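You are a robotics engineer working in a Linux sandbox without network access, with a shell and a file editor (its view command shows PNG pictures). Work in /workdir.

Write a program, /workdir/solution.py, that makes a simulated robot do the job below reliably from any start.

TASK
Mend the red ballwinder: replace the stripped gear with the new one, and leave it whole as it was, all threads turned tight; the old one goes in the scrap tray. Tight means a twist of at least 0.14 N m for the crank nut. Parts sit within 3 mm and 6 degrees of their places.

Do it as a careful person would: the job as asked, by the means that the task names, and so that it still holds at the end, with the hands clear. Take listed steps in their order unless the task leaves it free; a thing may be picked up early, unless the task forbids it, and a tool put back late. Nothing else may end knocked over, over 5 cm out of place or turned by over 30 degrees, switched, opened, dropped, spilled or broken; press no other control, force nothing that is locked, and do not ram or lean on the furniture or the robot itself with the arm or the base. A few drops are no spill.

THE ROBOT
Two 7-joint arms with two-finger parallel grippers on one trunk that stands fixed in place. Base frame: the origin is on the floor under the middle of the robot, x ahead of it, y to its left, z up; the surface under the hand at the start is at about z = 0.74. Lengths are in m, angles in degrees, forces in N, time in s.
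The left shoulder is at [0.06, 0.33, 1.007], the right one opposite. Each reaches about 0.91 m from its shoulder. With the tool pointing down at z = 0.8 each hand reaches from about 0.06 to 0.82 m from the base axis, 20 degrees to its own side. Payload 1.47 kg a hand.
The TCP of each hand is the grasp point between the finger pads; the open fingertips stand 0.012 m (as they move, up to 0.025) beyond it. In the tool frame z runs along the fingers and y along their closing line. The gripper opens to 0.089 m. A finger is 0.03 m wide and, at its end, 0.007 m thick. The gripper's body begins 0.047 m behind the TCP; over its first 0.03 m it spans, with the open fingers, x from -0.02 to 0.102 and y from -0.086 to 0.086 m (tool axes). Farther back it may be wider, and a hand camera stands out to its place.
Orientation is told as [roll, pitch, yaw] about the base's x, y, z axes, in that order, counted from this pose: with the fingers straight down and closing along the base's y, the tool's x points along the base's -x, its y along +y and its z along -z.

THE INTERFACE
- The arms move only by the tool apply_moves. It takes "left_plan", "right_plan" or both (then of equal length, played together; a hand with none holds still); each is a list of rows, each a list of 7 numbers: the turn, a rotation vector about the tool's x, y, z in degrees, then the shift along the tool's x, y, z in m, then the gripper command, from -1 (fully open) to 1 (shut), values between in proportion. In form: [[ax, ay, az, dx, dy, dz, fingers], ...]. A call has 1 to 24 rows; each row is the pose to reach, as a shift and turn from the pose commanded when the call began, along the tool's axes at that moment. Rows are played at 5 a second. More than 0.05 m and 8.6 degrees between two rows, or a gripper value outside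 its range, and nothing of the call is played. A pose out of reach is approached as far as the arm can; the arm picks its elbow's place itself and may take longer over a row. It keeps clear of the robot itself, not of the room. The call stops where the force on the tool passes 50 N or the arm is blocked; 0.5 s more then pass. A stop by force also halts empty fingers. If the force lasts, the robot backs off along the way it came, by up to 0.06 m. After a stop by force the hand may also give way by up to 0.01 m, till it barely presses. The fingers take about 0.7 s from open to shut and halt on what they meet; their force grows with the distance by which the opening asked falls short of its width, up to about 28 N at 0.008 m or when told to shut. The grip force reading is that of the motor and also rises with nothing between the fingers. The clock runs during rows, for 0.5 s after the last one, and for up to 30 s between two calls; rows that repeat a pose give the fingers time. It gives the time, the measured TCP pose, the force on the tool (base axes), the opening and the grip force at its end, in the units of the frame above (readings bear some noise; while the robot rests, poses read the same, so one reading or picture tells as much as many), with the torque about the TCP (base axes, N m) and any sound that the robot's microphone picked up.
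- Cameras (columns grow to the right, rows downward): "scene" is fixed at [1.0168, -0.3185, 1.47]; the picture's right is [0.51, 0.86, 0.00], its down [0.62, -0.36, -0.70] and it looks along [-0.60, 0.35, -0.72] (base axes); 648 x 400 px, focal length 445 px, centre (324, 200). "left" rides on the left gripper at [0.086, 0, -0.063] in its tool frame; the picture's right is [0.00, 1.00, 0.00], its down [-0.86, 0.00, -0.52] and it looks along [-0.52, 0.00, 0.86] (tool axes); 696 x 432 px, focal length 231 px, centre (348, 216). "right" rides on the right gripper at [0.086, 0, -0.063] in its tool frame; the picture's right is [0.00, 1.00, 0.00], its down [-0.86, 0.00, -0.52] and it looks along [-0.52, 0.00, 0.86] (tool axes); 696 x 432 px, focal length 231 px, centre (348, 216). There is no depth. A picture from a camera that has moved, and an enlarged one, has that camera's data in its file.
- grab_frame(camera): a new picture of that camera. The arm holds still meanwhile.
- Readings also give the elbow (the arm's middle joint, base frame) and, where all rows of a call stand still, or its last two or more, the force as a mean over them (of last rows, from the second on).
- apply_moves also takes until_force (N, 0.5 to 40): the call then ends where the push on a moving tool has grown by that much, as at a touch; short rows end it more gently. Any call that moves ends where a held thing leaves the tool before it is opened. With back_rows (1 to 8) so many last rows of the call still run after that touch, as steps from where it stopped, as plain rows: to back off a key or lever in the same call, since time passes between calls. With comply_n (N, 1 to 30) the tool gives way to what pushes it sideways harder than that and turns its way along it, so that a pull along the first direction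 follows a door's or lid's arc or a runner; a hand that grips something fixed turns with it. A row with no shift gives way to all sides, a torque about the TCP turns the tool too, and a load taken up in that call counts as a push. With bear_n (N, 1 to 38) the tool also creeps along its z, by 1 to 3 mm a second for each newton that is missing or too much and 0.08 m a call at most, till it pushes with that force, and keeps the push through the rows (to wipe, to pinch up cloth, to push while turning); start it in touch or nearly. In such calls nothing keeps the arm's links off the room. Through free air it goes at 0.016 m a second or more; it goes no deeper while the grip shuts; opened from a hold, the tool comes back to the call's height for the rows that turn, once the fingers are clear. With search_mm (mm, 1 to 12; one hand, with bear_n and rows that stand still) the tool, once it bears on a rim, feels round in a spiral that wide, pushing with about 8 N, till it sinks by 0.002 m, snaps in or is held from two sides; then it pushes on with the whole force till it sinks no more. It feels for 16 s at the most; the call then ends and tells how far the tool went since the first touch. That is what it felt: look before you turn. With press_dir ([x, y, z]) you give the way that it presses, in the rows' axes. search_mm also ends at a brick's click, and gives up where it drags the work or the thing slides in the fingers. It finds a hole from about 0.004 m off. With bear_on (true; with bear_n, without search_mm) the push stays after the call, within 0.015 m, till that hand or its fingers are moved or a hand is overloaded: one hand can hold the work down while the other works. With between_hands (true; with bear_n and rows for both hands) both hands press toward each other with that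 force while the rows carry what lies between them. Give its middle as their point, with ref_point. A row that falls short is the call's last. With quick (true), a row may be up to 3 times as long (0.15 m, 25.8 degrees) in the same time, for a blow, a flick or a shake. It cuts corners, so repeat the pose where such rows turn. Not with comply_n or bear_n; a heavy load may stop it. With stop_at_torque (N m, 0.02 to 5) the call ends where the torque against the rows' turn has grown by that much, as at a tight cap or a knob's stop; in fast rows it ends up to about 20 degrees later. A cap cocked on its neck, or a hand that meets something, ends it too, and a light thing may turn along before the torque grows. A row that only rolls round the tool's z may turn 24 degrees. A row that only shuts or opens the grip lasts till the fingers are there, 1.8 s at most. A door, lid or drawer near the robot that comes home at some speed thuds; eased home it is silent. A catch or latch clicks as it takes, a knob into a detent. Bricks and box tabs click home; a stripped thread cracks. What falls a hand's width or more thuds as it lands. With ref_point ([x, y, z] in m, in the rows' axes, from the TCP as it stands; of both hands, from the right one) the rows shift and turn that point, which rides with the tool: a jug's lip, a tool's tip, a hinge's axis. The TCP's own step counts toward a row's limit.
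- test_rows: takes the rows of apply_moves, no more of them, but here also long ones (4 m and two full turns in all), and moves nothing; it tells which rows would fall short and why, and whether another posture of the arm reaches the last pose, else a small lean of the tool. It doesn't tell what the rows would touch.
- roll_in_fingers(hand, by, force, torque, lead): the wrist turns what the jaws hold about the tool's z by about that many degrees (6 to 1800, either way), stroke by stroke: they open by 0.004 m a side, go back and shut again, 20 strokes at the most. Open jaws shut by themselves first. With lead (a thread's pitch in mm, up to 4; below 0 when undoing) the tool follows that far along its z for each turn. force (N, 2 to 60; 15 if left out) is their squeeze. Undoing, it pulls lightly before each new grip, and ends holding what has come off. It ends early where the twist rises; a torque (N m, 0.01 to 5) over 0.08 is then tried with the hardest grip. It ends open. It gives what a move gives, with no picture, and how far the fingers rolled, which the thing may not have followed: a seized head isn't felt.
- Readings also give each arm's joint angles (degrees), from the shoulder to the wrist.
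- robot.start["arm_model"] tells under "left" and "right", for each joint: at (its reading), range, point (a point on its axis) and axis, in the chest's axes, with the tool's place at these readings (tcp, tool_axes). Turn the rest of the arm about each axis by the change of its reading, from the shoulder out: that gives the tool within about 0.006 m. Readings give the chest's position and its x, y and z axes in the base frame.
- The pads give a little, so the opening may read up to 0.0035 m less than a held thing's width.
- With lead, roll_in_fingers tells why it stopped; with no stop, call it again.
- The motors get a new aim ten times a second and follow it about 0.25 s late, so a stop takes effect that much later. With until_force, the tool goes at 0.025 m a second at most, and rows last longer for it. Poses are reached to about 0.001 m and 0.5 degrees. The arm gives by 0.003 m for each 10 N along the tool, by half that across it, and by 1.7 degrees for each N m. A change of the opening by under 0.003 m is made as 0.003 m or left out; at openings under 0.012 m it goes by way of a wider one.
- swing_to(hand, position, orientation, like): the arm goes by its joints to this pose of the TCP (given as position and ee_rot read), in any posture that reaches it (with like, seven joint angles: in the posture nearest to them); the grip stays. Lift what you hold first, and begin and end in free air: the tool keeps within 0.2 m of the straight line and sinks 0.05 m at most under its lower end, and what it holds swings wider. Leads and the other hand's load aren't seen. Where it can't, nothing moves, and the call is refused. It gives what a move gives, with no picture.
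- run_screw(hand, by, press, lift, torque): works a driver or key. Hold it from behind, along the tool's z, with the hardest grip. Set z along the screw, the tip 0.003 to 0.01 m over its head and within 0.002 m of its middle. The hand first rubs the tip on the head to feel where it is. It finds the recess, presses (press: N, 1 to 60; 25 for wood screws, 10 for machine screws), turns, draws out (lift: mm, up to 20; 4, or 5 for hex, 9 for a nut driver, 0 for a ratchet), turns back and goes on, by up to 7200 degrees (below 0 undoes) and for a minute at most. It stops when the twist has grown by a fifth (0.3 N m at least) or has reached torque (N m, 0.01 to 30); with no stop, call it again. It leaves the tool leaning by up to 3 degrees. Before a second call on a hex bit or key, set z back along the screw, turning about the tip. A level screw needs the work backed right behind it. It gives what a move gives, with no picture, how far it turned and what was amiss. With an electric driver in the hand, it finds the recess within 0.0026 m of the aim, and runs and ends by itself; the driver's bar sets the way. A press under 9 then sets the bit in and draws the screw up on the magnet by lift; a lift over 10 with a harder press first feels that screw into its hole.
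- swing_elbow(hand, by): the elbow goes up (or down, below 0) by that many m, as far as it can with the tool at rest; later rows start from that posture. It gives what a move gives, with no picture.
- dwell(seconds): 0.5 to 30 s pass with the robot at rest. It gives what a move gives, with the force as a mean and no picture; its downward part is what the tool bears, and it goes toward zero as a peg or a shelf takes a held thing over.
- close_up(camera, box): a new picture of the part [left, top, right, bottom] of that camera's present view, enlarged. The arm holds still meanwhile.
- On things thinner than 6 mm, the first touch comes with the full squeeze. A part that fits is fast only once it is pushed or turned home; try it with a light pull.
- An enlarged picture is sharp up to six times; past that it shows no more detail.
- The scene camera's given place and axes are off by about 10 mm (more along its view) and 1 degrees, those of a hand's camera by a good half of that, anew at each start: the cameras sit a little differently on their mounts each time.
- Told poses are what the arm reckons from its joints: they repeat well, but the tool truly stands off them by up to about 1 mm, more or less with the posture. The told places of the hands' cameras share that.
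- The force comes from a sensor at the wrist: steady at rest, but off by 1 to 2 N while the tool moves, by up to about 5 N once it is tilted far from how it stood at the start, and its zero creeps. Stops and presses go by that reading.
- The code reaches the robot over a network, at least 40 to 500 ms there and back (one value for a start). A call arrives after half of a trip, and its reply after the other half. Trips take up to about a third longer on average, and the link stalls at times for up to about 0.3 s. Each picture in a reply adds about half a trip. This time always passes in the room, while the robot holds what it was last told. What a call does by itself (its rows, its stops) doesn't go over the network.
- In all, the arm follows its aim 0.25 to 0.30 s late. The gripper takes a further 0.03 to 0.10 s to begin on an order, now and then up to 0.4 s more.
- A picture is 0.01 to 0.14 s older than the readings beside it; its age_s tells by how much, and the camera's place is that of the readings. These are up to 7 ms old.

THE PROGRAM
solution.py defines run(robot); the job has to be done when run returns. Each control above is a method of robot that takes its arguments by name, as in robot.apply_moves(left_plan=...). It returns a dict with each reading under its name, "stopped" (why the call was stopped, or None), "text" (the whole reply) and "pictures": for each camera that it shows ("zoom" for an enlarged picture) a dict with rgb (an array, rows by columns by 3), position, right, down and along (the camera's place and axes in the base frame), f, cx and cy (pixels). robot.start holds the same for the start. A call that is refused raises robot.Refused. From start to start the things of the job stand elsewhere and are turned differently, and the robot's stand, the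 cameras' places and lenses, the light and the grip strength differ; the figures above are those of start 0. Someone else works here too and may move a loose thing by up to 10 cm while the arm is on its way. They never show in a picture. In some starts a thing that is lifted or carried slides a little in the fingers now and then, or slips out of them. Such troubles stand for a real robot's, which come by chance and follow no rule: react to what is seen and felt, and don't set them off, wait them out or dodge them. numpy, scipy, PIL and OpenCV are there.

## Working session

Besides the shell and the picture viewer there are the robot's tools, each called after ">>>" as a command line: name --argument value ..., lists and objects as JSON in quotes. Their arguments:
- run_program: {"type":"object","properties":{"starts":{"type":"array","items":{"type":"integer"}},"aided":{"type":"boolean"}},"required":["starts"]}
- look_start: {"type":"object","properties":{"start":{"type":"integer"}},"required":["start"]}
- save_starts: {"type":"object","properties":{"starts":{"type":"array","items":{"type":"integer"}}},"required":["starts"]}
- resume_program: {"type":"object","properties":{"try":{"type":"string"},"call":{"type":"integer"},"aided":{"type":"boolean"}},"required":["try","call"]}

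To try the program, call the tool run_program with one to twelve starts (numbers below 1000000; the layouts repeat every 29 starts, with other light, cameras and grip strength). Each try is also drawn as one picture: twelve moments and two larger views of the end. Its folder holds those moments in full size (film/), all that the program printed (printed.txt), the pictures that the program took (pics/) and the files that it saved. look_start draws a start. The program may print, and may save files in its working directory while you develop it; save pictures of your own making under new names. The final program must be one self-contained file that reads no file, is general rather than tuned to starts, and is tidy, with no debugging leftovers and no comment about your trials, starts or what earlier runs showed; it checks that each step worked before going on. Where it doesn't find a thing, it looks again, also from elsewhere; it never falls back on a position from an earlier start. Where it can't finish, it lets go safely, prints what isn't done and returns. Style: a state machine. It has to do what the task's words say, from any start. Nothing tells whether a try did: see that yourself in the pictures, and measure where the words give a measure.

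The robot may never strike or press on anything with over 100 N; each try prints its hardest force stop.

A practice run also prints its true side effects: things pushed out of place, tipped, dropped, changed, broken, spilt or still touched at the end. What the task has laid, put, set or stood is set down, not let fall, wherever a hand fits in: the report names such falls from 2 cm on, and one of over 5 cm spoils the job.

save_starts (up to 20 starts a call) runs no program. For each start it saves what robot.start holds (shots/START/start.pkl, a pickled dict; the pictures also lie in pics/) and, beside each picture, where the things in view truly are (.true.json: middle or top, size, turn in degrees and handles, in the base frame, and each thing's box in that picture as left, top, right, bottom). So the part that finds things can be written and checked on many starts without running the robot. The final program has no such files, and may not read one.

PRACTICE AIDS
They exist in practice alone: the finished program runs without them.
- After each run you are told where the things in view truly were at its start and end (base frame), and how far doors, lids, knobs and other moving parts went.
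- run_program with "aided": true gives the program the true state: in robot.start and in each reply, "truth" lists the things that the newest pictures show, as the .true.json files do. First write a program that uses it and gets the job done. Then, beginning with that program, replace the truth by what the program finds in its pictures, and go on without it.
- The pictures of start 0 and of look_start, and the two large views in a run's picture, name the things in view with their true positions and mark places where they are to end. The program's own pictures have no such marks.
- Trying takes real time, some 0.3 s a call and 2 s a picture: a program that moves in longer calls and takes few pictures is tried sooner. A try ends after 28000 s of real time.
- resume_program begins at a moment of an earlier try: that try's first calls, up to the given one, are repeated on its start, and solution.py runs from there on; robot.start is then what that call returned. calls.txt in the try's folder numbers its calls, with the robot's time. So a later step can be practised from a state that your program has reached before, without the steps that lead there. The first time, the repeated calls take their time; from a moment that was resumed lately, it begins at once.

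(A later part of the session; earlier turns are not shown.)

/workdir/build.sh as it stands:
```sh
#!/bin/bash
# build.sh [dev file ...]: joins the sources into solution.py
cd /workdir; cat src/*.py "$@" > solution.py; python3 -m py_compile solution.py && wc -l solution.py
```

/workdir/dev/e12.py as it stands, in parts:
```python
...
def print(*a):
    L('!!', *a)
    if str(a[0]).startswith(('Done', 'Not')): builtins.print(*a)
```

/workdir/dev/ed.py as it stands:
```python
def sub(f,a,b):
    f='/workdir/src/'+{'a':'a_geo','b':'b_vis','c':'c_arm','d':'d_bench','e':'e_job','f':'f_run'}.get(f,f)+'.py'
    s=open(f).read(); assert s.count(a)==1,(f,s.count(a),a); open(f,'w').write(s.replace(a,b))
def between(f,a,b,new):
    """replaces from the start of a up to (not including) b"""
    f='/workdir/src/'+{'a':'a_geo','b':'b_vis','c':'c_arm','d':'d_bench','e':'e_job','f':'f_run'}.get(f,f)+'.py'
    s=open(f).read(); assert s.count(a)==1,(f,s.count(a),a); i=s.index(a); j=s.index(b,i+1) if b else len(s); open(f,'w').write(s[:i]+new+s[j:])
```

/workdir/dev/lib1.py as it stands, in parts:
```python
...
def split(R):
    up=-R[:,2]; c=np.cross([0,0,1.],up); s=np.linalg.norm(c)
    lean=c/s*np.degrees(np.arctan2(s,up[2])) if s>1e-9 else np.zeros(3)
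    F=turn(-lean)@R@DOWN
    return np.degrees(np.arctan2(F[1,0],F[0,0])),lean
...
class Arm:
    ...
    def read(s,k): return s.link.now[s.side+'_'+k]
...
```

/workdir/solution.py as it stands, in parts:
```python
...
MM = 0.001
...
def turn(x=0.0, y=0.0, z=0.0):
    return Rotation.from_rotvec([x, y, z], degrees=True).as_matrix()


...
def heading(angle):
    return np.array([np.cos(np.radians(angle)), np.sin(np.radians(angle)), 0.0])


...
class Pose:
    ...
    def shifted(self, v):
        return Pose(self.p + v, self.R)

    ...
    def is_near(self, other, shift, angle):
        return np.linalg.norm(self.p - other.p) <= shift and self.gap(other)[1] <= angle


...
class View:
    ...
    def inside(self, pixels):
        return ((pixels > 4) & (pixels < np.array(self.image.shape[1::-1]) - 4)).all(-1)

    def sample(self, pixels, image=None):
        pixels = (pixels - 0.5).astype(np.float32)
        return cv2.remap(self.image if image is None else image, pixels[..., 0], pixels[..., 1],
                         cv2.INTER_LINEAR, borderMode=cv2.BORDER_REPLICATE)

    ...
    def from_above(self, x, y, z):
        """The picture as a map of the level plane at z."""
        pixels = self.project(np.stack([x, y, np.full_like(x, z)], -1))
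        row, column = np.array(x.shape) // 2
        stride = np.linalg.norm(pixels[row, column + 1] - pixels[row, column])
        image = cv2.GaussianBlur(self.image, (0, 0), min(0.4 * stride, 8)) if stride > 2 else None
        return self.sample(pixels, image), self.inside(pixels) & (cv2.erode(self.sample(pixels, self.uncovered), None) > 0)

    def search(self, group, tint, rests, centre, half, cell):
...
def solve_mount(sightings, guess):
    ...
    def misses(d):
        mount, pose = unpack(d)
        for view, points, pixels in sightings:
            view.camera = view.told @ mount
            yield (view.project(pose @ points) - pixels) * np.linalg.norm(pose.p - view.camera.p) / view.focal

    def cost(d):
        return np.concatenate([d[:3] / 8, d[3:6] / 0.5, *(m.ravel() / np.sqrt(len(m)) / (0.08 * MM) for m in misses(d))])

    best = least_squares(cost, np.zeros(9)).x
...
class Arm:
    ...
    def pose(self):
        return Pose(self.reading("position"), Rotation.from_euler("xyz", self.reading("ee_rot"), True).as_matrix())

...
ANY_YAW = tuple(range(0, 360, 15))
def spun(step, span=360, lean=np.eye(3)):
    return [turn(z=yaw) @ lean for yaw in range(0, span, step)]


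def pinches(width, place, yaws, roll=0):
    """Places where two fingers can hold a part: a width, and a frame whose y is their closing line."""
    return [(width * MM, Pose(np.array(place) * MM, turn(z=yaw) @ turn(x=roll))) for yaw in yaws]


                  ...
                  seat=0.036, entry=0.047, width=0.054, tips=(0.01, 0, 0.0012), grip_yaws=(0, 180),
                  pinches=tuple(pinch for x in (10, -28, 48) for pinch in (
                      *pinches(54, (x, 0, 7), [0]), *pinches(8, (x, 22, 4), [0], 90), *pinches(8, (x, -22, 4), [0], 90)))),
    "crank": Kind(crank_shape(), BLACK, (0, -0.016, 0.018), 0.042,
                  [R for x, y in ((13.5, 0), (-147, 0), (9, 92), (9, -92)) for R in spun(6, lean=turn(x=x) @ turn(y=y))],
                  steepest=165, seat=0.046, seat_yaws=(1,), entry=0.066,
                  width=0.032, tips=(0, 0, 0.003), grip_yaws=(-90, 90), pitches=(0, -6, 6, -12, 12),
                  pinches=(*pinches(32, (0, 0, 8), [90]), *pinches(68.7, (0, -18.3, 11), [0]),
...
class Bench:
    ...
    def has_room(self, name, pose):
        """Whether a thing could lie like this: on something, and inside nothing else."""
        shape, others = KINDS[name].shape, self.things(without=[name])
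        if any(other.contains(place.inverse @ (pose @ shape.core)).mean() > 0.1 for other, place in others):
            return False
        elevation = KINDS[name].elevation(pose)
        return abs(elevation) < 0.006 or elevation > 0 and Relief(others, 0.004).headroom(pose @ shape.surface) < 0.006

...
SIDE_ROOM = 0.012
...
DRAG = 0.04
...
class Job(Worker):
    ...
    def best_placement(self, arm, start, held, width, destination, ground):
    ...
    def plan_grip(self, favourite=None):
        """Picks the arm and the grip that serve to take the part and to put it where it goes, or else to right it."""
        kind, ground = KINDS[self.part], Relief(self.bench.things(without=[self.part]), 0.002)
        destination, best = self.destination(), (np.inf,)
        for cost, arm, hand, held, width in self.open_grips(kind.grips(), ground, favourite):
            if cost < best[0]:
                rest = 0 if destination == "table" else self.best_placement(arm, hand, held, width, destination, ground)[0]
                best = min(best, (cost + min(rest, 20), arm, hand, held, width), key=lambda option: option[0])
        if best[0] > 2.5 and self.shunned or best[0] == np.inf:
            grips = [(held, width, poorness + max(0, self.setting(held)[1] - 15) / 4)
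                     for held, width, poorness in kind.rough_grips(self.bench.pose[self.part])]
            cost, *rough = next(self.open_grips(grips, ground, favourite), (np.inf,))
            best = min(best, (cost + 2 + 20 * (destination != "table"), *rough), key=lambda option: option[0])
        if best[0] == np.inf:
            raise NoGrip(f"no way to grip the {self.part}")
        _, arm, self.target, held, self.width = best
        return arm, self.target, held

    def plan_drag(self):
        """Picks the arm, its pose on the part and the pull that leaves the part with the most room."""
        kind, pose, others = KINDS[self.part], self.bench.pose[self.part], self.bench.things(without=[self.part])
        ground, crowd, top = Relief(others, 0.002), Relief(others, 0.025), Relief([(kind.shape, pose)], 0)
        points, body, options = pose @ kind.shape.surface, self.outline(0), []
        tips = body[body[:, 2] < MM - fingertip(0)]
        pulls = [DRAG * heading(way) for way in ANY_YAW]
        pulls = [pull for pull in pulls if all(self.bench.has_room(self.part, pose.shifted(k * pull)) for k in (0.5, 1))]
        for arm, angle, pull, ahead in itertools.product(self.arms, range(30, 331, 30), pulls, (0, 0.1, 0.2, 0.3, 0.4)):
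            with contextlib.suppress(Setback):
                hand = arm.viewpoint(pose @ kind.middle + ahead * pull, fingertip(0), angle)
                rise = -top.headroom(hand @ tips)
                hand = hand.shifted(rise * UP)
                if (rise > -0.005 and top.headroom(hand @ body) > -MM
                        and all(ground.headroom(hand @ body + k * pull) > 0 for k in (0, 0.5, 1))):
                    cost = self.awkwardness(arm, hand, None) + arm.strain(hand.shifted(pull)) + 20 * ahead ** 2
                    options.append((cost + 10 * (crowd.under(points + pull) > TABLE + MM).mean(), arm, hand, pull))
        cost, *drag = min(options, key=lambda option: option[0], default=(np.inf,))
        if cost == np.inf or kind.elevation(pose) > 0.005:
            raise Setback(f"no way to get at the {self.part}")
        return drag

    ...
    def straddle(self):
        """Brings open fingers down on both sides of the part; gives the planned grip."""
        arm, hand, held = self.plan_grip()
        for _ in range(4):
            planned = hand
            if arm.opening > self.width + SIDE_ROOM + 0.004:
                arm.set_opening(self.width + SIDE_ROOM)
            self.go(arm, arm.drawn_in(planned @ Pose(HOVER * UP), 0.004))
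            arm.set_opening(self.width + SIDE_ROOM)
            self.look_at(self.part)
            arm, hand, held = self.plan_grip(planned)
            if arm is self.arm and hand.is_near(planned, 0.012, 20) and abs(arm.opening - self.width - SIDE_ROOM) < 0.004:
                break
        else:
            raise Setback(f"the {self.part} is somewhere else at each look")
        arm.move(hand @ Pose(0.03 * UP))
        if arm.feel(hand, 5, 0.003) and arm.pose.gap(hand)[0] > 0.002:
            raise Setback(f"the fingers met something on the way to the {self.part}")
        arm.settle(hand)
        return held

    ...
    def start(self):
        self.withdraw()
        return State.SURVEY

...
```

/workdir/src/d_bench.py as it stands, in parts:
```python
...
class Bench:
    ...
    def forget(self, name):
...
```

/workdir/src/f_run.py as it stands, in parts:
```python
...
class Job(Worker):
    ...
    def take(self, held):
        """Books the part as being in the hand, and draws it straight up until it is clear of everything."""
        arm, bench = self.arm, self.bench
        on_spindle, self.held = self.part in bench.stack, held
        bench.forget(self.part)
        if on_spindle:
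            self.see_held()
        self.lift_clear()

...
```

```bash
cd /workdir && cat > /tmp/e1.py <<'EOF'
exec(open('/workdir/dev/ed.py').read())
sub('b','''        return self.sample(pixels, image), self.inside(pixels) & (cv2.erode(self.sample(pixels, self.uncovered), None) > 0)
''','''        seen = self.inside(pixels) & (cv2.erode(self.sample(pixels, self.uncovered), None) > 0)
        return self.sample(pixels, image), seen
''')
sub('b','''        return np.concatenate([d[:3] / 8, d[3:6] / 0.5, *(m.ravel() / np.sqrt(len(m)) / (0.08 * MM) for m in misses(d))])
''','''        weighted = [m.ravel() / np.sqrt(len(m)) / (0.08 * MM) for m in misses(d)]
        return np.concatenate([d[:3] / 8, d[3:6] / 0.5, *weighted])
''')
sub('d','''                  pinches=tuple(pinch for x in (10, -28, 48) for pinch in (
                      *pinches(54, (x, 0, 7), [0]), *pinches(8, (x, 22, 4), [0], 90), *pinches(8, (x, -22, 4), [0], 90)))),
''','''                  pinches=tuple(pinch for x in (10, -28, 48)
                                for width, y, z, roll in ((54, 0, 7, 0), (8, 22, 4, 90), (8, -22, 4, 90))
                                for pinch in pinches(width, (x, y, z), [0], roll))),
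''')
sub('d','''                  [R for x, y in ((13.5, 0), (-147, 0), (9, 92), (9, -92)) for R in spun(6, lean=turn(x=x) @ turn(y=y))],
''','''                  [R for x, y in ((13.5, 0), (-147, 0), (9, 92), (9, -92))
                   for R in spun(6, lean=turn(x=x) @ turn(y=y))],
''')
sub('f','''                rest = 0 if destination == "table" else self.best_placement(arm, hand, held, width, destination, ground)[0]
                best = min(best, (cost + min(rest, 20), arm, hand, held, width), key=lambda option: option[0])
''','''                if destination != "table":
                    cost += min(20, self.best_placement(arm, hand, held, width, destination, ground)[0])
                best = min(best, (cost, arm, hand, held, width), key=lambda option: option[0])
''')
sub('f','''        pulls = [DRAG * heading(way) for way in ANY_YAW]
        pulls = [pull for pull in pulls if all(self.bench.has_room(self.part, pose.shifted(k * pull)) for k in (0.5, 1))]
''','''        pulls = [pull for pull in (DRAG * heading(way) for way in ANY_YAW)
                 if all(self.bench.has_room(self.part, pose.shifted(k * pull)) for k in (0.5, 1))]
''')
sub('f','''            if arm is self.arm and hand.is_near(planned, 0.012, 20) and abs(arm.opening - self.width - SIDE_ROOM) < 0.004:
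''','''            same_width = abs(arm.opening - self.width - SIDE_ROOM) < 0.004
            if arm is self.arm and hand.is_near(planned, 0.012, 20) and same_width:
''')
EOF
python /tmp/e1.py && awk 'length > 120 {print FILENAME": "FNR": "length}' src/*.py; ./build.sh && python - <<'EOF'
import ast,re
src=open('/workdir/solution.py').read()
t=ast.parse(src)
names=set()
for n in ast.walk(t):
    if isinstance(n,(ast.FunctionDef,ast.ClassDef)): names.add(n.name)
    if isinstance(n,ast.Name) and isinstance(n.ctx,ast.Store): names.add(n.id)
    if isinstance(n,ast.Attribute) and isinstance(n.ctx,ast.Store): names.add(n.attr)
    if isinstance(n,ast.alias): names.add((n.asname or n.name).split('.')[-1])
    if isinstance(n,ast.arg): names.add(n.arg)
print([n for n in sorted(names) if len(re.findall(r'\b'+n+r'\b',src))<2])
# unused locals
for f in ast.walk(t):
    if isinstance(f,ast.FunctionDef):
        st={n.id for n in ast.walk(f) if isinstance(n,ast.Name) and isinstance(n.ctx,ast.Store)}|{a.arg for a in f.args.args}
        ld={n.id for n in ast.walk(f) if isinstance(n,ast.Name) and isinstance(n.ctx,ast.Load)}
        u=st-ld-{'_'}
        if u: print(f.name,u)
EOF
cat dev/t31.py; cat dev/tv.py | head -40
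```

```text
1884 solution.py
['__matmul__', 'choose', 'drag_out', 'give_up', 'inspect', 'pick', 'recover', 'run', 'start_thread', 'survey', 'tighten', 'unscrew']
take {'arm'}
# the first close-ups that show the new gear: is it recognised from a poor guess?
exec(open('/workdir/dev/tv.py').read())
import re
runs=sorted(glob.glob('/workdir/runs/0[12][0137]_*/my_log.txt')); runs=[f for f in runs if f.split('/')[3][:3] in('017','020','021','023')]
for f in runs[int(sys.argv[1])::2]:
    run=f.split('/')[3]; t=open(f).read()
    R=re.findall(r'recognise (\d+) new gear \S+ ([\d.]+) \[([^\]]*)\] yaw (\S+) lean \(([^)]*)\)',t)
    ok=[r for r in R if float(r[1])>.6]
    if not ok: continue
    r=ok[0]; true=Pose(np.array(r[2].split(),float)*MM,turn(*map(float,r[4].split()))@turn(z=float(r[3]))); out=[]
    if true.tilt<5 and int(r[0])<27: continue
    for q in R[:R.index(r)+1]:
        w,v,d,b=worker(run,int(q[0])); u=v.project(true@GEAR.middle)
        if np.linalg.norm(u-[348,216])>110: continue
        ray=v.camera.R@np.r_[([348,216]-v.centre)/v.focal,1]; c=v.behind(v.camera.p+ray,TABLE+.02)
        t0=time.time(); m,p=w.recognise(v,'new gear',GEAR.rests[-1].shifted(c-.02*UP)); out.append('%s>%.2f(%.0fs)'%(q[1][:4],m,time.time()-t0))
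    print(run,'tilt %.0f'%true.tilt,'pic',r[0],' '.join(out),flush=True)
import sys,pickle,glob,time,json
sys.path.insert(0,'/workdir'); from mont import mont
exec(compile(''.join(open(f).read() for f in sorted(glob.glob('/workdir/src/*.py'))),'src','exec'))
np.set_printoptions(precision=4,suppress=True,linewidth=170)
def fmt(p):
    y,l=yaw_and_lean(p.R); return '[%.1f %.1f %.1f] yaw %.1f lean (%.1f %.1f)'%(*(p.p*1000),y,l[0],l[1])
def load(f,mount=Pose(),width=None,tool=None):
    P=pickle.load(open(f,'rb')); w=P.get('width',width or .0888)
    tool=Pose(P['tool'][0],P['tool'][1]@TOOL_DOWN) if 'tool' in P else tool or Pose([0,0,5])
    v=View(P,mount,(hand_shape(round(w,3),False),tool)); v.P=P; v.name='/'.join(f.split('/')[-2:]).replace('my_','').replace('.pkl','')
    v.T={t['name']:t for t in (P.get('truth') or []) if 'centre' in t}
    return v
@functools.cache
def ref(run,side):
    for f in sorted(glob.glob('/workdir/runs/%s/my_*.pkl'%run)):
        if pickle.load(open(f,'rb'))['side']==side: return np.median(tint_of(cv2.imread(f[:-3]+'jpg')[30:260,150:550,::-1]),axis=(0,1))
def shot(run,n):
    """a picture saved by trace.py: (view, record, bench)"""
    f='/workdir/runs/%s/my_%03d'%(run,n); d=pickle.load(open(f+'.pkl','rb')); P=dict(d['P']); P['rgb']=cv2.imread(f+'.jpg')[:,:,::-1].copy()
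    v=View(P,Pose(*d['mount']),(hand_shape(round(d['opening'],3),False),Pose(*d['hand'])),d['tint'] if 'tint' in d else ref(run,d['side'])); v.P=P; v.name='%s/%d'%(run,n)
    v.T={t['name']:t for t in (d.get('truth') or []) if 'centre' in t}
    b=Bench(); b.pose={k:Pose(*p) for k,p in d['poses'].items()}; b.stack=d['stack']; b.measured=set(b.stack)
    return v,d,b
def draw(v,group,pose,others=(),sc=1,im=None,txt=''):
    if im is None: im=cv2.resize(v.P['rgb'][:,:,::-1].copy(),None,fx=sc,fy=sc,interpolation=cv2.INTER_CUBIC)
    X,u,n=v.edges(group,pose,others)
    if len(X):
        off,w=v.nearest_edges(u,n,3)
        for q,o,ww in zip(u,off,w):
            cv2.circle(im,tuple(((q*sc-.5)*16).astype(int).tolist()),14,(0,255,0) if ww>.3 and abs(o)<1 else (255,0,255) if ww>.3 else (255,128,0),-1,cv2.LINE_AA,4)
    cv2.putText(im,v.name+' '+txt,(3,14),0,.5,(0,255,0),1)
    return im
class FakeArm: pass
def worker(run,n):
    v,d,b=shot(run,n); w=Job.__new__(Job); w.bench=b; w.part=d['part']; w.held=d['held'] and Pose(*d['held']); w.width=d.get('width',0)
    a=w.arm=FakeArm(); a.calibrated=d['calibrated']; a.pose=Pose(*d['hand']); a.opening=d['opening']; a.view=lambda *x: v
    b.nut_is_tight=d.get('tight',d['part'] is None)
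    return w,v,d,b
```

```bash
cd /workdir && cat > /tmp/e2.py <<'EOF'
exec(open('/workdir/dev/ed.py').read())
sub('f','''        arm, bench = self.arm, self.bench
        on_spindle, self.held = self.part in bench.stack, held
        bench.forget(self.part)
''','''        on_spindle, self.held = self.part in self.bench.stack, held
        self.bench.forget(self.part)
''')
EOF
python /tmp/e2.py && ./build.sh dev/trace.py && df -h /workdir | tail -1 && du -sh runs
```

```text
1954 solution.py
/dev/vda        252G  5.6G   76G   7% /
4.0G	runs
```

>>> run_program --starts '[201,202,203,204,205,206,207,208,209,210,211,212]'

```text
start 201: the program ran to its end; ended at 860 s after 303 calls; force stops 0; side effects: none; picture: runs/024_start201/film.png
truly, at the start (base frame, m): ballwinder base middle [0.611, 0.042, 0.798], turned 24.0 degrees; new gear middle [0.767, 0.266, 0.765], turned -11.0 degrees; gear guard middle [0.579, 0.027, 0.78], turned 24.0 degrees; ballwinder crank middle [0.578, 0.006, 0.81], turned 24.0 degrees; crank nut middle [0.57, 0.023, 0.81], turned 24.0 degrees; scrap tray top [0.706, -0.166, 0.744], turned 101.0 degrees; repair board middle [0.715, 0.247, 0.751], turned 92.0 degrees
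truly, at the end (base frame, m): ballwinder base middle [0.61, 0.042, 0.798], turned 24.0 degrees; new gear middle [0.569, 0.024, 0.779], turned -36.0 degrees; gear guard middle [0.578, 0.028, 0.78], turned 24.0 degrees; ballwinder crank middle [0.577, 0.007, 0.81], turned 23.0 degrees; crank nut middle [0.569, 0.024, 0.81], turned -178.0 degrees; stripped gear middle [0.705, -0.164, 0.76], turned 4.0 degrees; scrap tray top [0.706, -0.166, 0.744], turned 101.0 degrees
860 Done: the new gear is in, the nut is tight and the old gear is in the tray.

start 202: the program ran to its end; ended at 897 s after 300 calls; force stops 0; side effects: none; picture: runs/024_start202/film.png
truly, at the start (base frame, m): ballwinder base middle [0.552, -0.042, 0.798], turned -108.0 degrees; new gear middle [0.709, -0.222, 0.765], turned -75.0 degrees; gear guard middle [0.563, -0.009, 0.78], turned -108.0 degrees; ballwinder crank middle [0.548, 0.007, 0.81], turned -108.0 degrees; crank nut middle [0.566, 0.001, 0.81], turned -108.0 degrees; scrap tray top [0.6, 0.209, 0.744], turned -96.0 degrees
truly, at the end (base frame, m): ballwinder base middle [0.553, -0.042, 0.798], turned -109.0 degrees; new gear middle [0.567, 0.0, 0.779], turned -49.0 degrees; gear guard middle [0.564, -0.008, 0.78], turned -108.0 degrees; ballwinder crank middle [0.549, 0.007, 0.81], turned -111.0 degrees; crank nut middle [0.567, 0.001, 0.81], turned -107.0 degrees; stripped gear middle [0.6, 0.21, 0.76], turned -88.0 degrees; scrap tray top [0.6, 0.209, 0.744], turned -96.0 degrees; bead organiser red lid middle [0.282, -0.574, 0.786], turned to -0.0 degrees (shut 0.0, open 110.0); bead organiser orange lid middle [0.243, -0.579, 0.786], turned to -0.0 degrees (shut 0.0, open 110.0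); small yellow t-shirt middle [0.595, 0.41, 0.751], its own corners (two of the hem, then the upper outer ends) [[0.636, 0.306, 0.754], [0.561, 0.297, 0.748], [0.532, 0.372, 0.749], [0.663, 0.39, 0.751]], the middle of its top edge [0.613, 0.301, 0.75], 27% lying open; bead organiser yellow lid middle [0.204, -0.583, 0.786], turned to -0.0 degrees (shut 0.0, open 110.0); scrap tray middle [0.6, 0.209, 0.75], turned -96.0 degrees; bead organiser green lid middle [0.164, -0.588, 0.786], turned to -0.0 degrees (shut 0.0, open 110.0); bead organiser middle [0.184, -0.588, 0.772], turned -173.0 degrees
truly, parts that move: bead organiser red lid turns from 0 (shut) to 110 (open) degrees: -0 at the start, -0 to -0 on the way, -0 at the end; bead organiser orange lid turns from 0 (shut) to 110 (open) degrees: -0 at the start, -0 to -0 on the way, -0 at the end; bead organiser yellow lid turns from 0 (shut) to 110 (open) degrees: -0 at the start, -0 to -0 on the way, -0 at the end; bead organiser green lid turns from 0 (shut) to 110 (open) degrees: -0 at the start, -0 to -0 on the way, -0 at the end
897 Done: the new gear is in, the nut is tight and the old gear is in the tray.

start 203: the program ran to its end; ended at 880 s after 302 calls; force stops 0; side effects: none; picture: runs/024_start203/film.png
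truly, at the start (base frame, m): ballwinder base middle [0.572, -0.045, 0.798], turned 55.0 degrees; new gear middle [0.601, 0.236, 0.765], turned -50.0 degrees; gear guard middle [0.552, -0.074, 0.78], turned 55.0 degrees; ballwinder crank middle [0.562, -0.092, 0.81], turned 55.0 degrees; crank nut middle [0.547, -0.082, 0.81], turned 55.0 degrees; stripped gear middle [0.547, -0.082, 0.779], turned 55.0 degrees; scrap tray top [0.648, -0.279, 0.744], turned 88.0 degrees; scrap tray middle [0.648, -0.279, 0.75], turned 88.0 degrees; repair board middle [0.635, 0.203, 0.751], turned 96.0 degrees
truly, at the end (base frame, m): ballwinder base middle [0.572, -0.045, 0.798], turned 55.0 degrees; new gear middle [0.546, -0.082, 0.779], turned -64.0 degrees; gear guard middle [0.552, -0.074, 0.78], turned 55.0 degrees; ballwinder crank middle [0.561, -0.093, 0.81], turned 54.0 degrees; crank nut middle [0.546, -0.082, 0.81], turned 146.0 degrees; stripped gear middle [0.65, -0.278, 0.76], turned 37.0 degrees; scrap tray top [0.648, -0.279, 0.744], turned 88.0 degrees; scrap tray middle [0.648, -0.279, 0.75], turned 88.0 degrees; repair board middle [0.635, 0.203, 0.751], turned 96.0 degrees
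880 Done: the new gear is in, the nut is tight and the old gear is in the tray.

start 204: the program ran to its end; ended at 842 s after 275 calls; force stops 0; side effects: none; picture: runs/024_start204/film.png
truly, at the start (base frame, m): ballwinder base middle [0.693, 0.15, 0.798], turned 85.0 degrees; new gear middle [0.568, 0.405, 0.763], turned -89.0 degrees; gear guard middle [0.69, 0.115, 0.78], turned 85.0 degrees; ballwinder crank middle [0.708, 0.103, 0.81], turned 85.0 degrees; crank nut middle [0.689, 0.105, 0.81], turned 85.0 degrees; stripped gear middle [0.689, 0.105, 0.779], turned 85.0 degrees; scrap tray top [0.694, -0.121, 0.744], turned 95.0 degrees
truly, at the end (base frame, m): ballwinder base middle [0.693, 0.15, 0.798], turned 85.0 degrees; new gear middle [0.688, 0.105, 0.779], turned -95.0 degrees; gear guard middle [0.69, 0.114, 0.78], turned 85.0 degrees; ballwinder crank middle [0.707, 0.103, 0.81], turned 83.0 degrees; crank nut middle [0.689, 0.105, 0.81], turned 98.0 degrees; stripped gear middle [0.684, -0.113, 0.76], turned 84.0 degrees; scrap tray top [0.694, -0.121, 0.744], turned 95.0 degrees; repair board middle [0.64, 0.379, 0.751], turned 103.0 degrees
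842 Done: the new gear is in, the nut is tight and the old gear is in the tray.

start 205: the program ran to its end; ended at 918 s after 291 calls; force stops 0; side effects: none; picture: runs/024_start205/film.png
truly, at the start (base frame, m): ballwinder base middle [0.609, -0.048, 0.798], turned 66.0 degrees; new gear middle [0.638, 0.236, 0.765], turned 111.0 degrees; gear guard middle [0.595, -0.08, 0.78], turned 66.0 degrees; ballwinder crank middle [0.608, -0.097, 0.81], turned 66.0 degrees; crank nut middle [0.591, -0.089, 0.81], turned 66.0 degrees; stripped gear middle [0.591, -0.089, 0.779], turned 66.0 degrees; scrap tray top [0.633, -0.278, 0.744], turned 99.0 degrees; repair board middle [0.632, 0.202, 0.751], turned 87.0 degrees; scrap tray middle [0.633, -0.278, 0.75], turned 99.0 degrees
truly, at the end (base frame, m): ballwinder base middle [0.609, -0.048, 0.798], turned 66.0 degrees; new gear middle [0.59, -0.088, 0.779], turned 65.0 degrees; gear guard middle [0.594, -0.08, 0.78], turned 66.0 degrees; ballwinder crank middle [0.607, -0.097, 0.81], turned 63.0 degrees; crank nut middle [0.59, -0.089, 0.81], turned -151.0 degrees; stripped gear middle [0.632, -0.279, 0.76], turned 45.0 degrees; scrap tray top [0.633, -0.278, 0.744], turned 99.0 degrees; scrap tray middle [0.633, -0.278, 0.75], turned 99.0 degrees; small yellow t-shirt middle [0.635, -0.472, 0.751], its own corners (two of the hem, then the upper outer ends) [[0.612, -0.363, 0.754], [0.688, -0.366, 0.748], [0.703, -0.445, 0.749], [0.572, -0.441, 0.751]], the middle of its top edge [0.635, -0.362, 0.75], 27% lying open; repair board middle [0.632, 0.202, 0.751], turned 87.0 degrees
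917 Done: the new gear is in, the nut is tight and the old gear is in the tray.

start 206: the program ran to its end; ended at 797 s after 280 calls; force stops 0; side effects: none; picture: runs/024_start206/film.png
truly, at the start (base frame, m): ballwinder base middle [0.579, 0.035, 0.798], turned -77.0 degrees; new gear middle [0.666, -0.309, 0.762], turned -147.0 degrees; gear guard middle [0.571, 0.069, 0.78], turned -77.0 degrees; ballwinder crank middle [0.55, 0.074, 0.81], turned -77.0 degrees; crank nut middle [0.569, 0.079, 0.81], turned -77.0 degrees; stripped gear middle [0.569, 0.079, 0.779], turned -77.0 degrees; scrap tray top [0.661, 0.217, 0.744], turned -85.0 degrees; scrap tray middle [0.661, 0.217, 0.75], turned -85.0 degrees; repair board middle [0.731, -0.253, 0.751], turned -86.0 degrees
truly, at the end (base frame, m): ballwinder base middle [0.579, 0.035, 0.798], turned -77.0 degrees; new gear middle [0.569, 0.079, 0.779], turned -137.0 degrees; gear guard middle [0.571, 0.069, 0.78], turned -77.0 degrees; ballwinder crank middle [0.551, 0.075, 0.81], turned -78.0 degrees; crank nut middle [0.569, 0.079, 0.81], turned -62.0 degrees; stripped gear middle [0.663, 0.217, 0.76], turned -56.0 degrees; scrap tray top [0.661, 0.217, 0.744], turned -85.0 degrees; bead organiser red lid middle [0.287, -0.549, 0.786], turned to -0.0 degrees (shut 0.0, open 110.0); bead organiser orange lid middle [0.247, -0.551, 0.786], turned to -0.0 degrees (shut 0.0, open 110.0); bead organiser yellow lid middle [0.208, -0.553, 0.786], turned to -0.0 degrees (shut 0.0, open 110.0); bead organiser green lid middle [0.168, -0.556, 0.786], turned to -0.0 degrees (shut 0.0, open 110.0); bead organiser middle [0.188, -0.557, 0.772], turned -176.0 degrees; small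 yellow t-shirt middle [0.653, 0.417, 0.751], its own corners (two of the hem, then the upper outer ends) [[0.688, 0.311, 0.754], [0.612, 0.306, 0.748], [0.588, 0.383, 0.749], [0.72, 0.393, 0.751]], the middle of its top edge [0.665, 0.307, 0.75], 27% lying open; bead organiser blue lid middle [0.129, -0.558, 0.786], turned to -0.0 degrees (shut 0.0, open 110.0)
truly, parts that move: bead organiser red lid turns from 0 (shut) to 110 (open) degrees: -0 at the start, -0 to -0 on the way, -0 at the end; bead organiser orange lid turns from 0 (shut) to 110 (open) degrees: -0 at the start, -0 to -0 on the way, -0 at the end; bead organiser yellow lid turns from 0 (shut) to 110 (open) degrees: -0 at the start, -0 to -0 on the way, -0 at the end; bead organiser green lid turns from 0 (shut) to 110 (open) degrees: -0 at the start, -0 to -0 on the way, -0 at the end; bead organiser blue lid turns from 0 (shut) to 110 (open) degrees: -0 at the start, -0 to -0 on the way, -0 at the end
797 Done: the new gear is in, the nut is tight and the old gear is in the tray.

start 207: the program ran to its end; ended at 852 s after 319 calls; force stops 0; side effects: none; picture: runs/024_start207/film.png
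truly, at the start (base frame, m): ballwinder base middle [0.695, 0.025, 0.798], turned 59.0 degrees; new gear middle [0.662, 0.261, 0.765], turned -125.0 degrees; gear guard middle [0.676, -0.005, 0.78], turned 59.0 degrees; ballwinder crank middle [0.687, -0.023, 0.81], turned 59.0 degrees; crank nut middle [0.671, -0.013, 0.81], turned 59.0 degrees; stripped gear middle [0.671, -0.013, 0.779], turned 59.0 degrees; scrap tray top [0.67, -0.185, 0.744], turned 88.0 degrees
truly, at the end (base frame, m): ballwinder base middle [0.694, 0.025, 0.798], turned 58.0 degrees; new gear middle [0.67, -0.013, 0.779], turned -122.0 degrees; gear guard middle [0.676, -0.005, 0.78], turned 58.0 degrees; ballwinder crank middle [0.686, -0.024, 0.81], turned 56.0 degrees; crank nut middle [0.671, -0.013, 0.81], turned 102.0 degrees; stripped gear middle [0.672, -0.186, 0.76], turned 42.0 degrees; scrap tray top [0.67, -0.185, 0.744], turned 88.0 degrees; repair board middle [0.637, 0.23, 0.751], turned 94.0 degrees
402 PICK: the guard slipped out of the fingers
550 PICK: the guard isn't where it was
852 Done: the new gear is in, the nut is tight and the old gear is in the tray.

start 208: the program ran to its end; ended at 888 s after 305 calls; force stops 0; side effects: none; picture: runs/024_start208/film.png
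truly, at the start (base frame, m): ballwinder base middle [0.643, 0.015, 0.798], turned 103.0 degrees; new gear middle [0.679, 0.217, 0.765], turned 33.0 degrees; gear guard middle [0.651, -0.019, 0.78], turned 103.0 degrees; ballwinder crank middle [0.672, -0.024, 0.81], turned 103.0 degrees; crank nut middle [0.653, -0.029, 0.81], turned 103.0 degrees; scrap tray top [0.771, -0.252, 0.744], turned 102.0 degrees
truly, at the end (base frame, m): ballwinder base middle [0.643, 0.015, 0.798], turned 103.0 degrees; new gear middle [0.653, -0.029, 0.779], turned -16.0 degrees; gear guard middle [0.651, -0.02, 0.78], turned 103.0 degrees; ballwinder crank middle [0.671, -0.024, 0.81], turned 102.0 degrees; crank nut middle [0.653, -0.029, 0.81], turned -109.0 degrees; stripped gear middle [0.76, -0.254, 0.76], turned 83.0 degrees; scrap tray top [0.771, -0.252, 0.744], turned 102.0 degrees
888 Done: the new gear is in, the nut is tight and the old gear is in the tray.

start 209: the program ran to its end; ended at 873 s after 311 calls; force stops 0; side effects: none; picture: runs/024_start209/film.png
truly, at the start (base frame, m): ballwinder base middle [0.701, 0.112, 0.798], turned 113.0 degrees; new gear middle [0.588, 0.429, 0.765], turned -179.0 degrees; gear guard middle [0.715, 0.08, 0.78], turned 113.0 degrees; ballwinder crank middle [0.737, 0.078, 0.81], turned 113.0 degrees; crank nut middle [0.719, 0.071, 0.81], turned 113.0 degrees; stripped gear middle [0.719, 0.071, 0.779], turned 113.0 degrees; scrap tray top [0.682, -0.095, 0.744], turned 82.0 degrees
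truly, at the end (base frame, m): ballwinder base middle [0.701, 0.112, 0.798], turned 113.0 degrees; new gear middle [0.718, 0.071, 0.779], turned 173.0 degrees; gear guard middle [0.715, 0.079, 0.78], turned 113.0 degrees; ballwinder crank middle [0.736, 0.078, 0.81], turned 111.0 degrees; crank nut middle [0.719, 0.071, 0.81], turned -172.0 degrees; stripped gear middle [0.674, -0.086, 0.76], turned 113.0 degrees; scrap tray top [0.682, -0.095, 0.744], turned 82.0 degrees; repair board middle [0.615, 0.385, 0.751], turned 108.0 degrees; small yellow t-shirt middle [0.668, -0.305, 0.751], its own corners (two of the hem, then the upper outer ends) [[0.635, -0.197, 0.754], [0.71, -0.194, 0.748], [0.733, -0.271, 0.749], [0.602, -0.279, 0.751]], the middle of its top edge [0.657, -0.194, 0.75], 27% lying open
873 Done: the new gear is in, the nut is tight and the old gear is in the tray.

start 210: the program ran to its end; ended at 859 s after 317 calls; force stops 0; side effects: none; picture: runs/024_start210/film.png
truly, at the start (base frame, m): ballwinder base middle [0.577, -0.03, 0.798], turned 61.0 degrees; new gear middle [0.715, 0.259, 0.765], turned 66.0 degrees; gear guard middle [0.56, -0.061, 0.78], turned 61.0 degrees; ballwinder crank middle [0.572, -0.078, 0.81], turned 61.0 degrees; crank nut middle [0.555, -0.069, 0.81], turned 61.0 degrees; scrap tray top [0.693, -0.257, 0.744], turned 70.0 degrees
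truly, at the end (base frame, m): ballwinder base middle [0.577, -0.03, 0.798], turned 61.0 degrees; new gear middle [0.555, -0.07, 0.779], turned 62.0 degrees; gear guard middle [0.56, -0.061, 0.78], turned 62.0 degrees; ballwinder crank middle [0.572, -0.078, 0.81], turned 61.0 degrees; crank nut middle [0.555, -0.07, 0.81], turned 120.0 degrees; stripped gear middle [0.693, -0.258, 0.76], turned 42.0 degrees; scrap tray top [0.693, -0.257, 0.744], turned 70.0 degrees; small yellow t-shirt middle [0.648, -0.458, 0.751], its own corners (two of the hem, then the upper outer ends) [[0.632, -0.346, 0.754], [0.707, -0.355, 0.748], [0.717, -0.435, 0.749], [0.586, -0.422, 0.751]], the middle of its top edge [0.655, -0.347, 0.75], 27% lying open
859 Done: the new gear is in, the nut is tight and the old gear is in the tray.

start 211: the program ran to its end; ended at 873 s after 272 calls; force stops 0; side effects: none; picture: runs/024_start211/film.png
truly, at the start (base frame, m): ballwinder base middle [0.659, -0.051, 0.798], turned 122.0 degrees; new gear middle [0.747, 0.204, 0.764], turned 157.0 degrees; gear guard middle [0.678, -0.081, 0.78], turned 122.0 degrees; ballwinder crank middle [0.699, -0.079, 0.81], turned 122.0 degrees; crank nut middle [0.683, -0.089, 0.81], turned 122.0 degrees; stripped gear middle [0.683, -0.089, 0.779], turned 122.0 degrees; scrap tray top [0.756, -0.281, 0.744], turned 95.0 degrees
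truly, at the end (base frame, m): ballwinder base middle [0.659, -0.052, 0.798], turned 122.0 degrees; new gear middle [0.683, -0.09, 0.779], turned 62.0 degrees; gear guard middle [0.678, -0.082, 0.78], turned 122.0 degrees; ballwinder crank middle [0.698, -0.08, 0.81], turned 121.0 degrees; crank nut middle [0.683, -0.09, 0.81], turned 156.0 degrees; stripped gear middle [0.745, -0.282, 0.76], turned 102.0 degrees; scrap tray top [0.756, -0.281, 0.744], turned 95.0 degrees
873 Done: the new gear is in, the nut is tight and the old gear is in the tray.

start 212: the program ran to its end; ended at 862 s after 300 calls; force stops 0; side effects: none; picture: runs/024_start212/film.png
truly, at the start (base frame, m): ballwinder base middle [0.622, -0.039, 0.798], turned 71.0 degrees; new gear middle [0.648, 0.124, 0.765], turned 45.0 degrees; gear guard middle [0.611, -0.072, 0.78], turned 71.0 degrees; ballwinder crank middle [0.626, -0.088, 0.81], turned 71.0 degrees; crank nut middle [0.608, -0.081, 0.81], turned 71.0 degrees; stripped gear middle [0.608, -0.082, 0.779], turned 71.0 degrees; scrap tray top [0.673, -0.28, 0.744], turned 113.0 degrees; scrap tray middle [0.673, -0.28, 0.75], turned 113.0 degrees; repair board middle [0.668, 0.162, 0.751], turned 65.0 degrees
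truly, at the end (base frame, m): ballwinder base middle [0.622, -0.039, 0.798], turned 71.0 degrees; new gear middle [0.607, -0.081, 0.779], turned 12.0 degrees; gear guard middle [0.611, -0.072, 0.78], turned 71.0 degrees; ballwinder crank middle [0.625, -0.087, 0.81], turned 71.0 degrees; crank nut middle [0.607, -0.082, 0.81], turned 163.0 degrees; stripped gear middle [0.674, -0.281, 0.76], turned 52.0 degrees; scrap tray top [0.673, -0.28, 0.744], turned 113.0 degrees; small yellow t-shirt middle [0.632, -0.517, 0.751], its own corners (two of the hem, then the upper outer ends) [[0.613, -0.406, 0.754], [0.688, -0.412, 0.748], [0.701, -0.492, 0.749], [0.569, -0.482, 0.751]], the middle of its top edge [0.636, -0.406, 0.75], 27% lying open; scrap tray middle [0.673, -0.28, 0.75], turned 113.0 degrees
861 Done: the new gear is in, the nut is tight and the old gear is in the tray.
```

```bash
cd /workdir; for d in runs/024_*; do echo -n "${d##*start}: "; grep 'roll_' $d/my_log.txt | tail -1 | sed 's/.*q \[[^]]*\]//' | cut -c1-170; grep -A1 'stack True' $d/my_log.txt | grep ' nut ' | tail -1; done; grep '==' runs/024_start205/my_log.txt | cut -c1-110
```

```text
201:  fingers rolled: 235.0 | strokes: 4 | stopped: the twist at the wrist rose to the torque asked for
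  846.5          nut [0.3 0.1 0.8] yaw -0.0 lean (1.1 0.4) True
202:  fingers rolled: 2.0 | strokes: 2 | stopped: the twist at the wrist rose to the torque asked for
  875.8          nut [-0.1 0.1 -0.5] yaw 0.0 lean (0.4 0.3) True
203:  fingers rolled: 248.0 | strokes: 4 | stopped: the twist at the wrist rose to the torque asked for
  869.3          nut [-0.1 0.5 -0.4] yaw -0.0 lean (1.2 0.1) True
204:  fingers rolled: 242.0 | strokes: 4 | stopped: the twist at the wrist rose to the torque asked for
  822.0          nut [0.4 0.2 -0.8] yaw -0.0 lean (0.2 0.2) True
205:  fingers rolled: 213.0 | strokes: 4 | stopped: the twist at the wrist rose to the torque asked for
  903.4          nut [-0.1 0.4 -0.6] yaw 0.0 lean (0.7 0.9) True
206:  fingers rolled: 236.0 | strokes: 4 | stopped: the twist at the wrist rose to the torque asked for
  777.1          nut [0.1 0.3 0.7] yaw -0.0 lean (-0.2 0.4) True
207:  fingers rolled: 221.0 | strokes: 4 | stopped: the twist at the wrist rose to the torque asked for
  841.1          nut [0.6 -0.2 1.1] yaw 47.7 lean (-1.6 -0.2) True
208:  fingers rolled: 241.0 | strokes: 4 | stopped: the twist at the wrist rose to the torque asked for
  874.5          nut [0.2 0.7 -0.9] yaw -27.0 lean (2.8 0.6) True
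209:  fingers rolled: 239.0 | strokes: 4 | stopped: the twist at the wrist rose to the torque asked for
  854.3          nut [0.1 0.3 0.9] yaw 0.1 lean (-0.4 0.4) True
210:  fingers rolled: 245.0 | strokes: 4 | stopped: the twist at the wrist rose to the torque asked for
  847.8          nut [0.5 -0.1 0.4] yaw 0.0 lean (-1.0 -0.2) True
211:  fingers rolled: 21.0 | strokes: 2 | stopped: the twist at the wrist rose to the torque asked for
  857.3          nut [0.3 0.2 -0.5] yaw 152.6 lean (0.2 -0.5) True
212:  fingers rolled: 195.0 | strokes: 4 | stopped: the twist at the wrist rose to the torque asked for
  842.6          nut [-0.6 0.7 1.1] yaw -0.0 lean (1.0 0.7) True
    0.0 == START None ['old gear', 'guard', 'crank', 'nut'] real 0 cpu 0
    5.5 == SURVEY None ['old gear', 'guard', 'crank', 'nut'] real 8 cpu 0
  111.6 == SEARCH None ['old gear', 'guard', 'crank', 'nut'] real 309 cpu 47
  133.2 == CHOOSE None ['old gear', 'guard', 'crank', 'nut'] real 334 cpu 55
  133.2 == UNSCREW nut ['old gear', 'guard', 'crank', 'nut'] real 334 cpu 55
  374.8 == CHOOSE nut ['old gear', 'guard', 'crank'] real 967 cpu 57
  374.8 == PUT_DOWN nut ['old gear', 'guard', 'crank'] real 967 cpu 57
  388.5 == CHOOSE nut ['old gear', 'guard', 'crank'] real 998 cpu 58
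  388.5 == PICK crank ['old gear', 'guard', 'crank'] real 998 cpu 58
  423.3 == CHOOSE crank ['old gear', 'guard'] real 1055 cpu 60
  423.3 == PUT_DOWN crank ['old gear', 'guard'] real 1055 cpu 60
  438.8 == CHOOSE crank ['old gear', 'guard'] real 1085 cpu 62
  438.8 == PICK guard ['old gear', 'guard'] real 1085 cpu 62
  469.1 == CHOOSE guard ['old gear'] real 1135 cpu 63
  469.1 == PUT_DOWN guard ['old gear'] real 1135 cpu 63
  484.2 == CHOOSE guard ['old gear'] real 1168 cpu 64
  484.2 == PICK old gear ['old gear'] real 1168 cpu 64
  516.6 == CHOOSE old gear [] real 1222 cpu 66
  516.6 == PUT_DOWN old gear [] real 1222 cpu 66
  534.3 == CHOOSE old gear [] real 1257 cpu 67
  534.3 == PICK new gear [] real 1257 cpu 67
  562.7 == CHOOSE new gear [] real 1300 cpu 69
  562.7 == FIT new gear [] real 1300 cpu 69
  597.5 == CHOOSE new gear ['new gear'] real 1372 cpu 70
  597.5 == PICK guard ['new gear'] real 1372 cpu 70
  613.5 == CHOOSE guard ['new gear'] real 1396 cpu 71
  613.5 == FIT guard ['new gear'] real 1396 cpu 71
  638.4 == CHOOSE guard ['new gear', 'guard'] real 1454 cpu 72
  638.4 == PICK crank ['new gear', 'guard'] real 1454 cpu 72
  663.5 == CHOOSE crank ['new gear', 'guard'] real 1490 cpu 73
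  663.5 == FIT crank ['new gear', 'guard'] real 1490 cpu 73
  690.7 == CHOOSE crank ['new gear', 'guard', 'crank'] real 1550 cpu 74
  690.7 == PICK nut ['new gear', 'guard', 'crank'] real 1550 cpu 74
  711.4 == CHOOSE nut ['new gear', 'guard', 'crank'] real 1581 cpu 75
  711.4 == FIT nut ['new gear', 'guard', 'crank'] real 1581 cpu 75
  729.4 == START_THREAD nut ['new gear', 'guard', 'crank'] real 1618 cpu 76
  739.7 == TIGHTEN nut ['new gear', 'guard', 'crank', 'nut'] real 1656 cpu 76
  900.5 == CHOOSE nut ['new gear', 'guard', 'crank', 'nut'] real 2078 cpu 78
  900.5 == INSPECT nut ['new gear', 'guard', 'crank', 'nut'] real 2078 cpu 78
```

View /workdir/runs/024_start207/film.png

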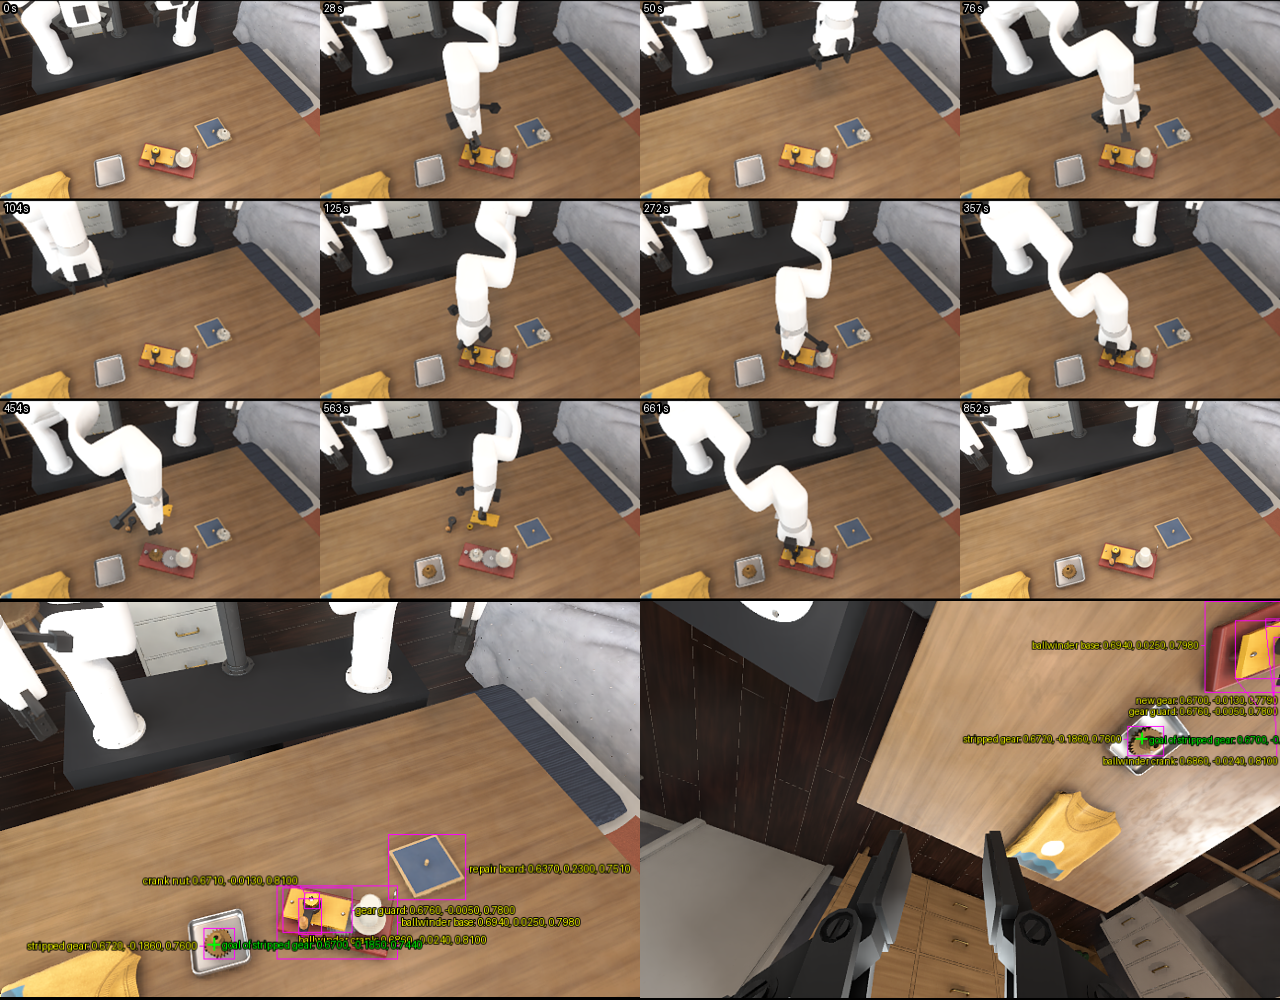

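```bash
cd /workdir && for d in runs/024_*; do echo -n "${d##*start}: "; awk '/== TIGHTEN/{f=1} /== INSPECT/{f=0} f' $d/my_log.txt | grep -E 'roll_|          nut ' | sed -E 's/.*fingers rolled: ([0-9.-]*).*(twist|strokes).*/R\1\2/; s/strokes//; s/.* nut \[[^ ]* [^ ]* ([^]]*)\].*/h\1/' | tr '\n' ' '; echo; done; tail -22 runs/024_start202/calls.txt | cut -c1-150; awk '/== TIGHTEN/{f=1} /== INSPECT/{f=0} f' runs/024_start202/my_log.txt | grep roll_ | cut -c1-330
```

```text
201: h6.4 R860.0 h3.6 R860.0 h0.7 R235.0twist h-0.4 
202: h6.6 R860.0 h3.7 R860.0 h0.5 R236.0 h0.0 R2.0twist h-0.2 
203: h6.0 R860.0 h3.5 R860.0 h0.8 R248.0twist h-0.4 
204: h6.4 R860.0 h3.7 R860.0 h0.7 R242.0twist h-0.2 
205: h6.0 R860.0 h3.3 R860.0 h0.5 R213.0twist h-0.7 
206: h6.6 R860.0 h3.8 R860.0 h0.6 R236.0twist h-0.2 
207: h7.2 R860.0 h3.8 R860.0 h0.6 R221.0twist h0.1 
208: h6.5 R860.0 h3.6 R860.0 h0.7 R241.0twist h-0.2 
209: h6.2 R860.0 h3.7 R860.0 h0.9 R239.0twist h-0.0 
210: h6.2 R860.0 h3.6 R860.0 h0.9 R245.0twist h-0.2 
211: h6.6 R860.0 h3.4 R860.0 h0.5 R234.0 h-0.2 R21.0twist h-0.6 
212: h6.5 R860.0 h3.8 R860.0 h0.5 R195.0twist h-0.3 
279 835.1 s apply_moves
280 836.0 s apply_moves
281 837.0 s apply_moves
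282 837.9 s apply_moves
283 838.9 s apply_moves
284 839.8 s apply_moves
285 840.8 s apply_moves
286 859.3 s roll_in_fingers
287 859.5 s close_up
288 871.3 s roll_in_fingers
289 871.6 s close_up
290 873.6 s apply_moves
291 875.8 s apply_moves
292 876.0 s close_up
293 879.1 s apply_moves
294 884.9 s swing_to
295 887.6 s swing_to
296 891.1 s apply_moves
297 891.3 s close_up
298 891.8 s close_up
299 894.9 s apply_moves
300 896.9 s swing_to
  768.4        roll_ r 0 {'by': 860.0, 'force': 22, 'lead': 1.25, 'torque': 0.22} [568.0 1.1 838.7] yaw 114.1 lean (0.2 0.6) w 38.5 F [0.8, 0.1, -0.1] Tz 0.010 q [39, 34, -8, 91, 6, 55, 95] fingers rolled: 860.0 | strokes: 6
  832.5        roll_ r 0 {'by': 860.0, 'force': 22, 'lead': 1.25, 'torque': 0.22} [567.8 0.7 834.0] yaw 153.4 lean (0.0 1.0) w 38.5 F [0.7, -0.1, -0.2] Tz 0.010 q [32, 34, 0, 90, 0, 55, 59] fingers rolled: 860.0 | strokes: 6
  859.3        roll_ r 0 {'by': 235.61355195750124, 'force': 22, 'lead': 1.25, 'torque': 0.22} [568.0 1.3 832.8] yaw 97.7 lean (-0.2 0.5) w 38.5 F [0.8, 0.0, -0.2] Tz 0.010 q [40, 35, -9, 91, 7, 54, 111] fingers rolled: 236.0 | strokes: 3
  871.3        roll_ r 0 {'by': 140.0, 'force': 22, 'lead': 1.25, 'torque': 0.22} [568.0 1.4 832.8] yaw 88.8 lean (-0.2 0.4) w 38.5 F [0.6, 0.2, -0.1] Tz 0.010 q [42, 35, -11, 91, 8, 54, 119] fingers rolled: 2.0 | strokes: 2 | stopped: the twist at the wrist rose to the torque asked for
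```

```bash
cd /workdir && cat > dev/twist.py <<'EOF'
def run(robot):
    side = min(("left", "right"), key=lambda s: robot.start[s + "_position"][2])
    def rows(r):
        return robot.apply_moves(**{side + "_plan": r})
    r = rows([[0, 0, 0, 0, 0, 0, 1]] * 3)
    t0, y0 = r[side + "_wrist_torque"][2], r[side + "_ee_rot"][2]
    out = []
    for k in range(24):
        r = rows([[0, 0, WAY * 0.5, 0, 0, 0, 1]] * 2)
        out.append("%.1f:%.2f" % (r[side + "_ee_rot"][2] - y0, r[side + "_wrist_torque"][2] - t0))
    print(side, "yaw:twist", " ".join(out))
WAY = -1
EOF
cp dev/twist.py solution.py
```

```text
(no output)
```

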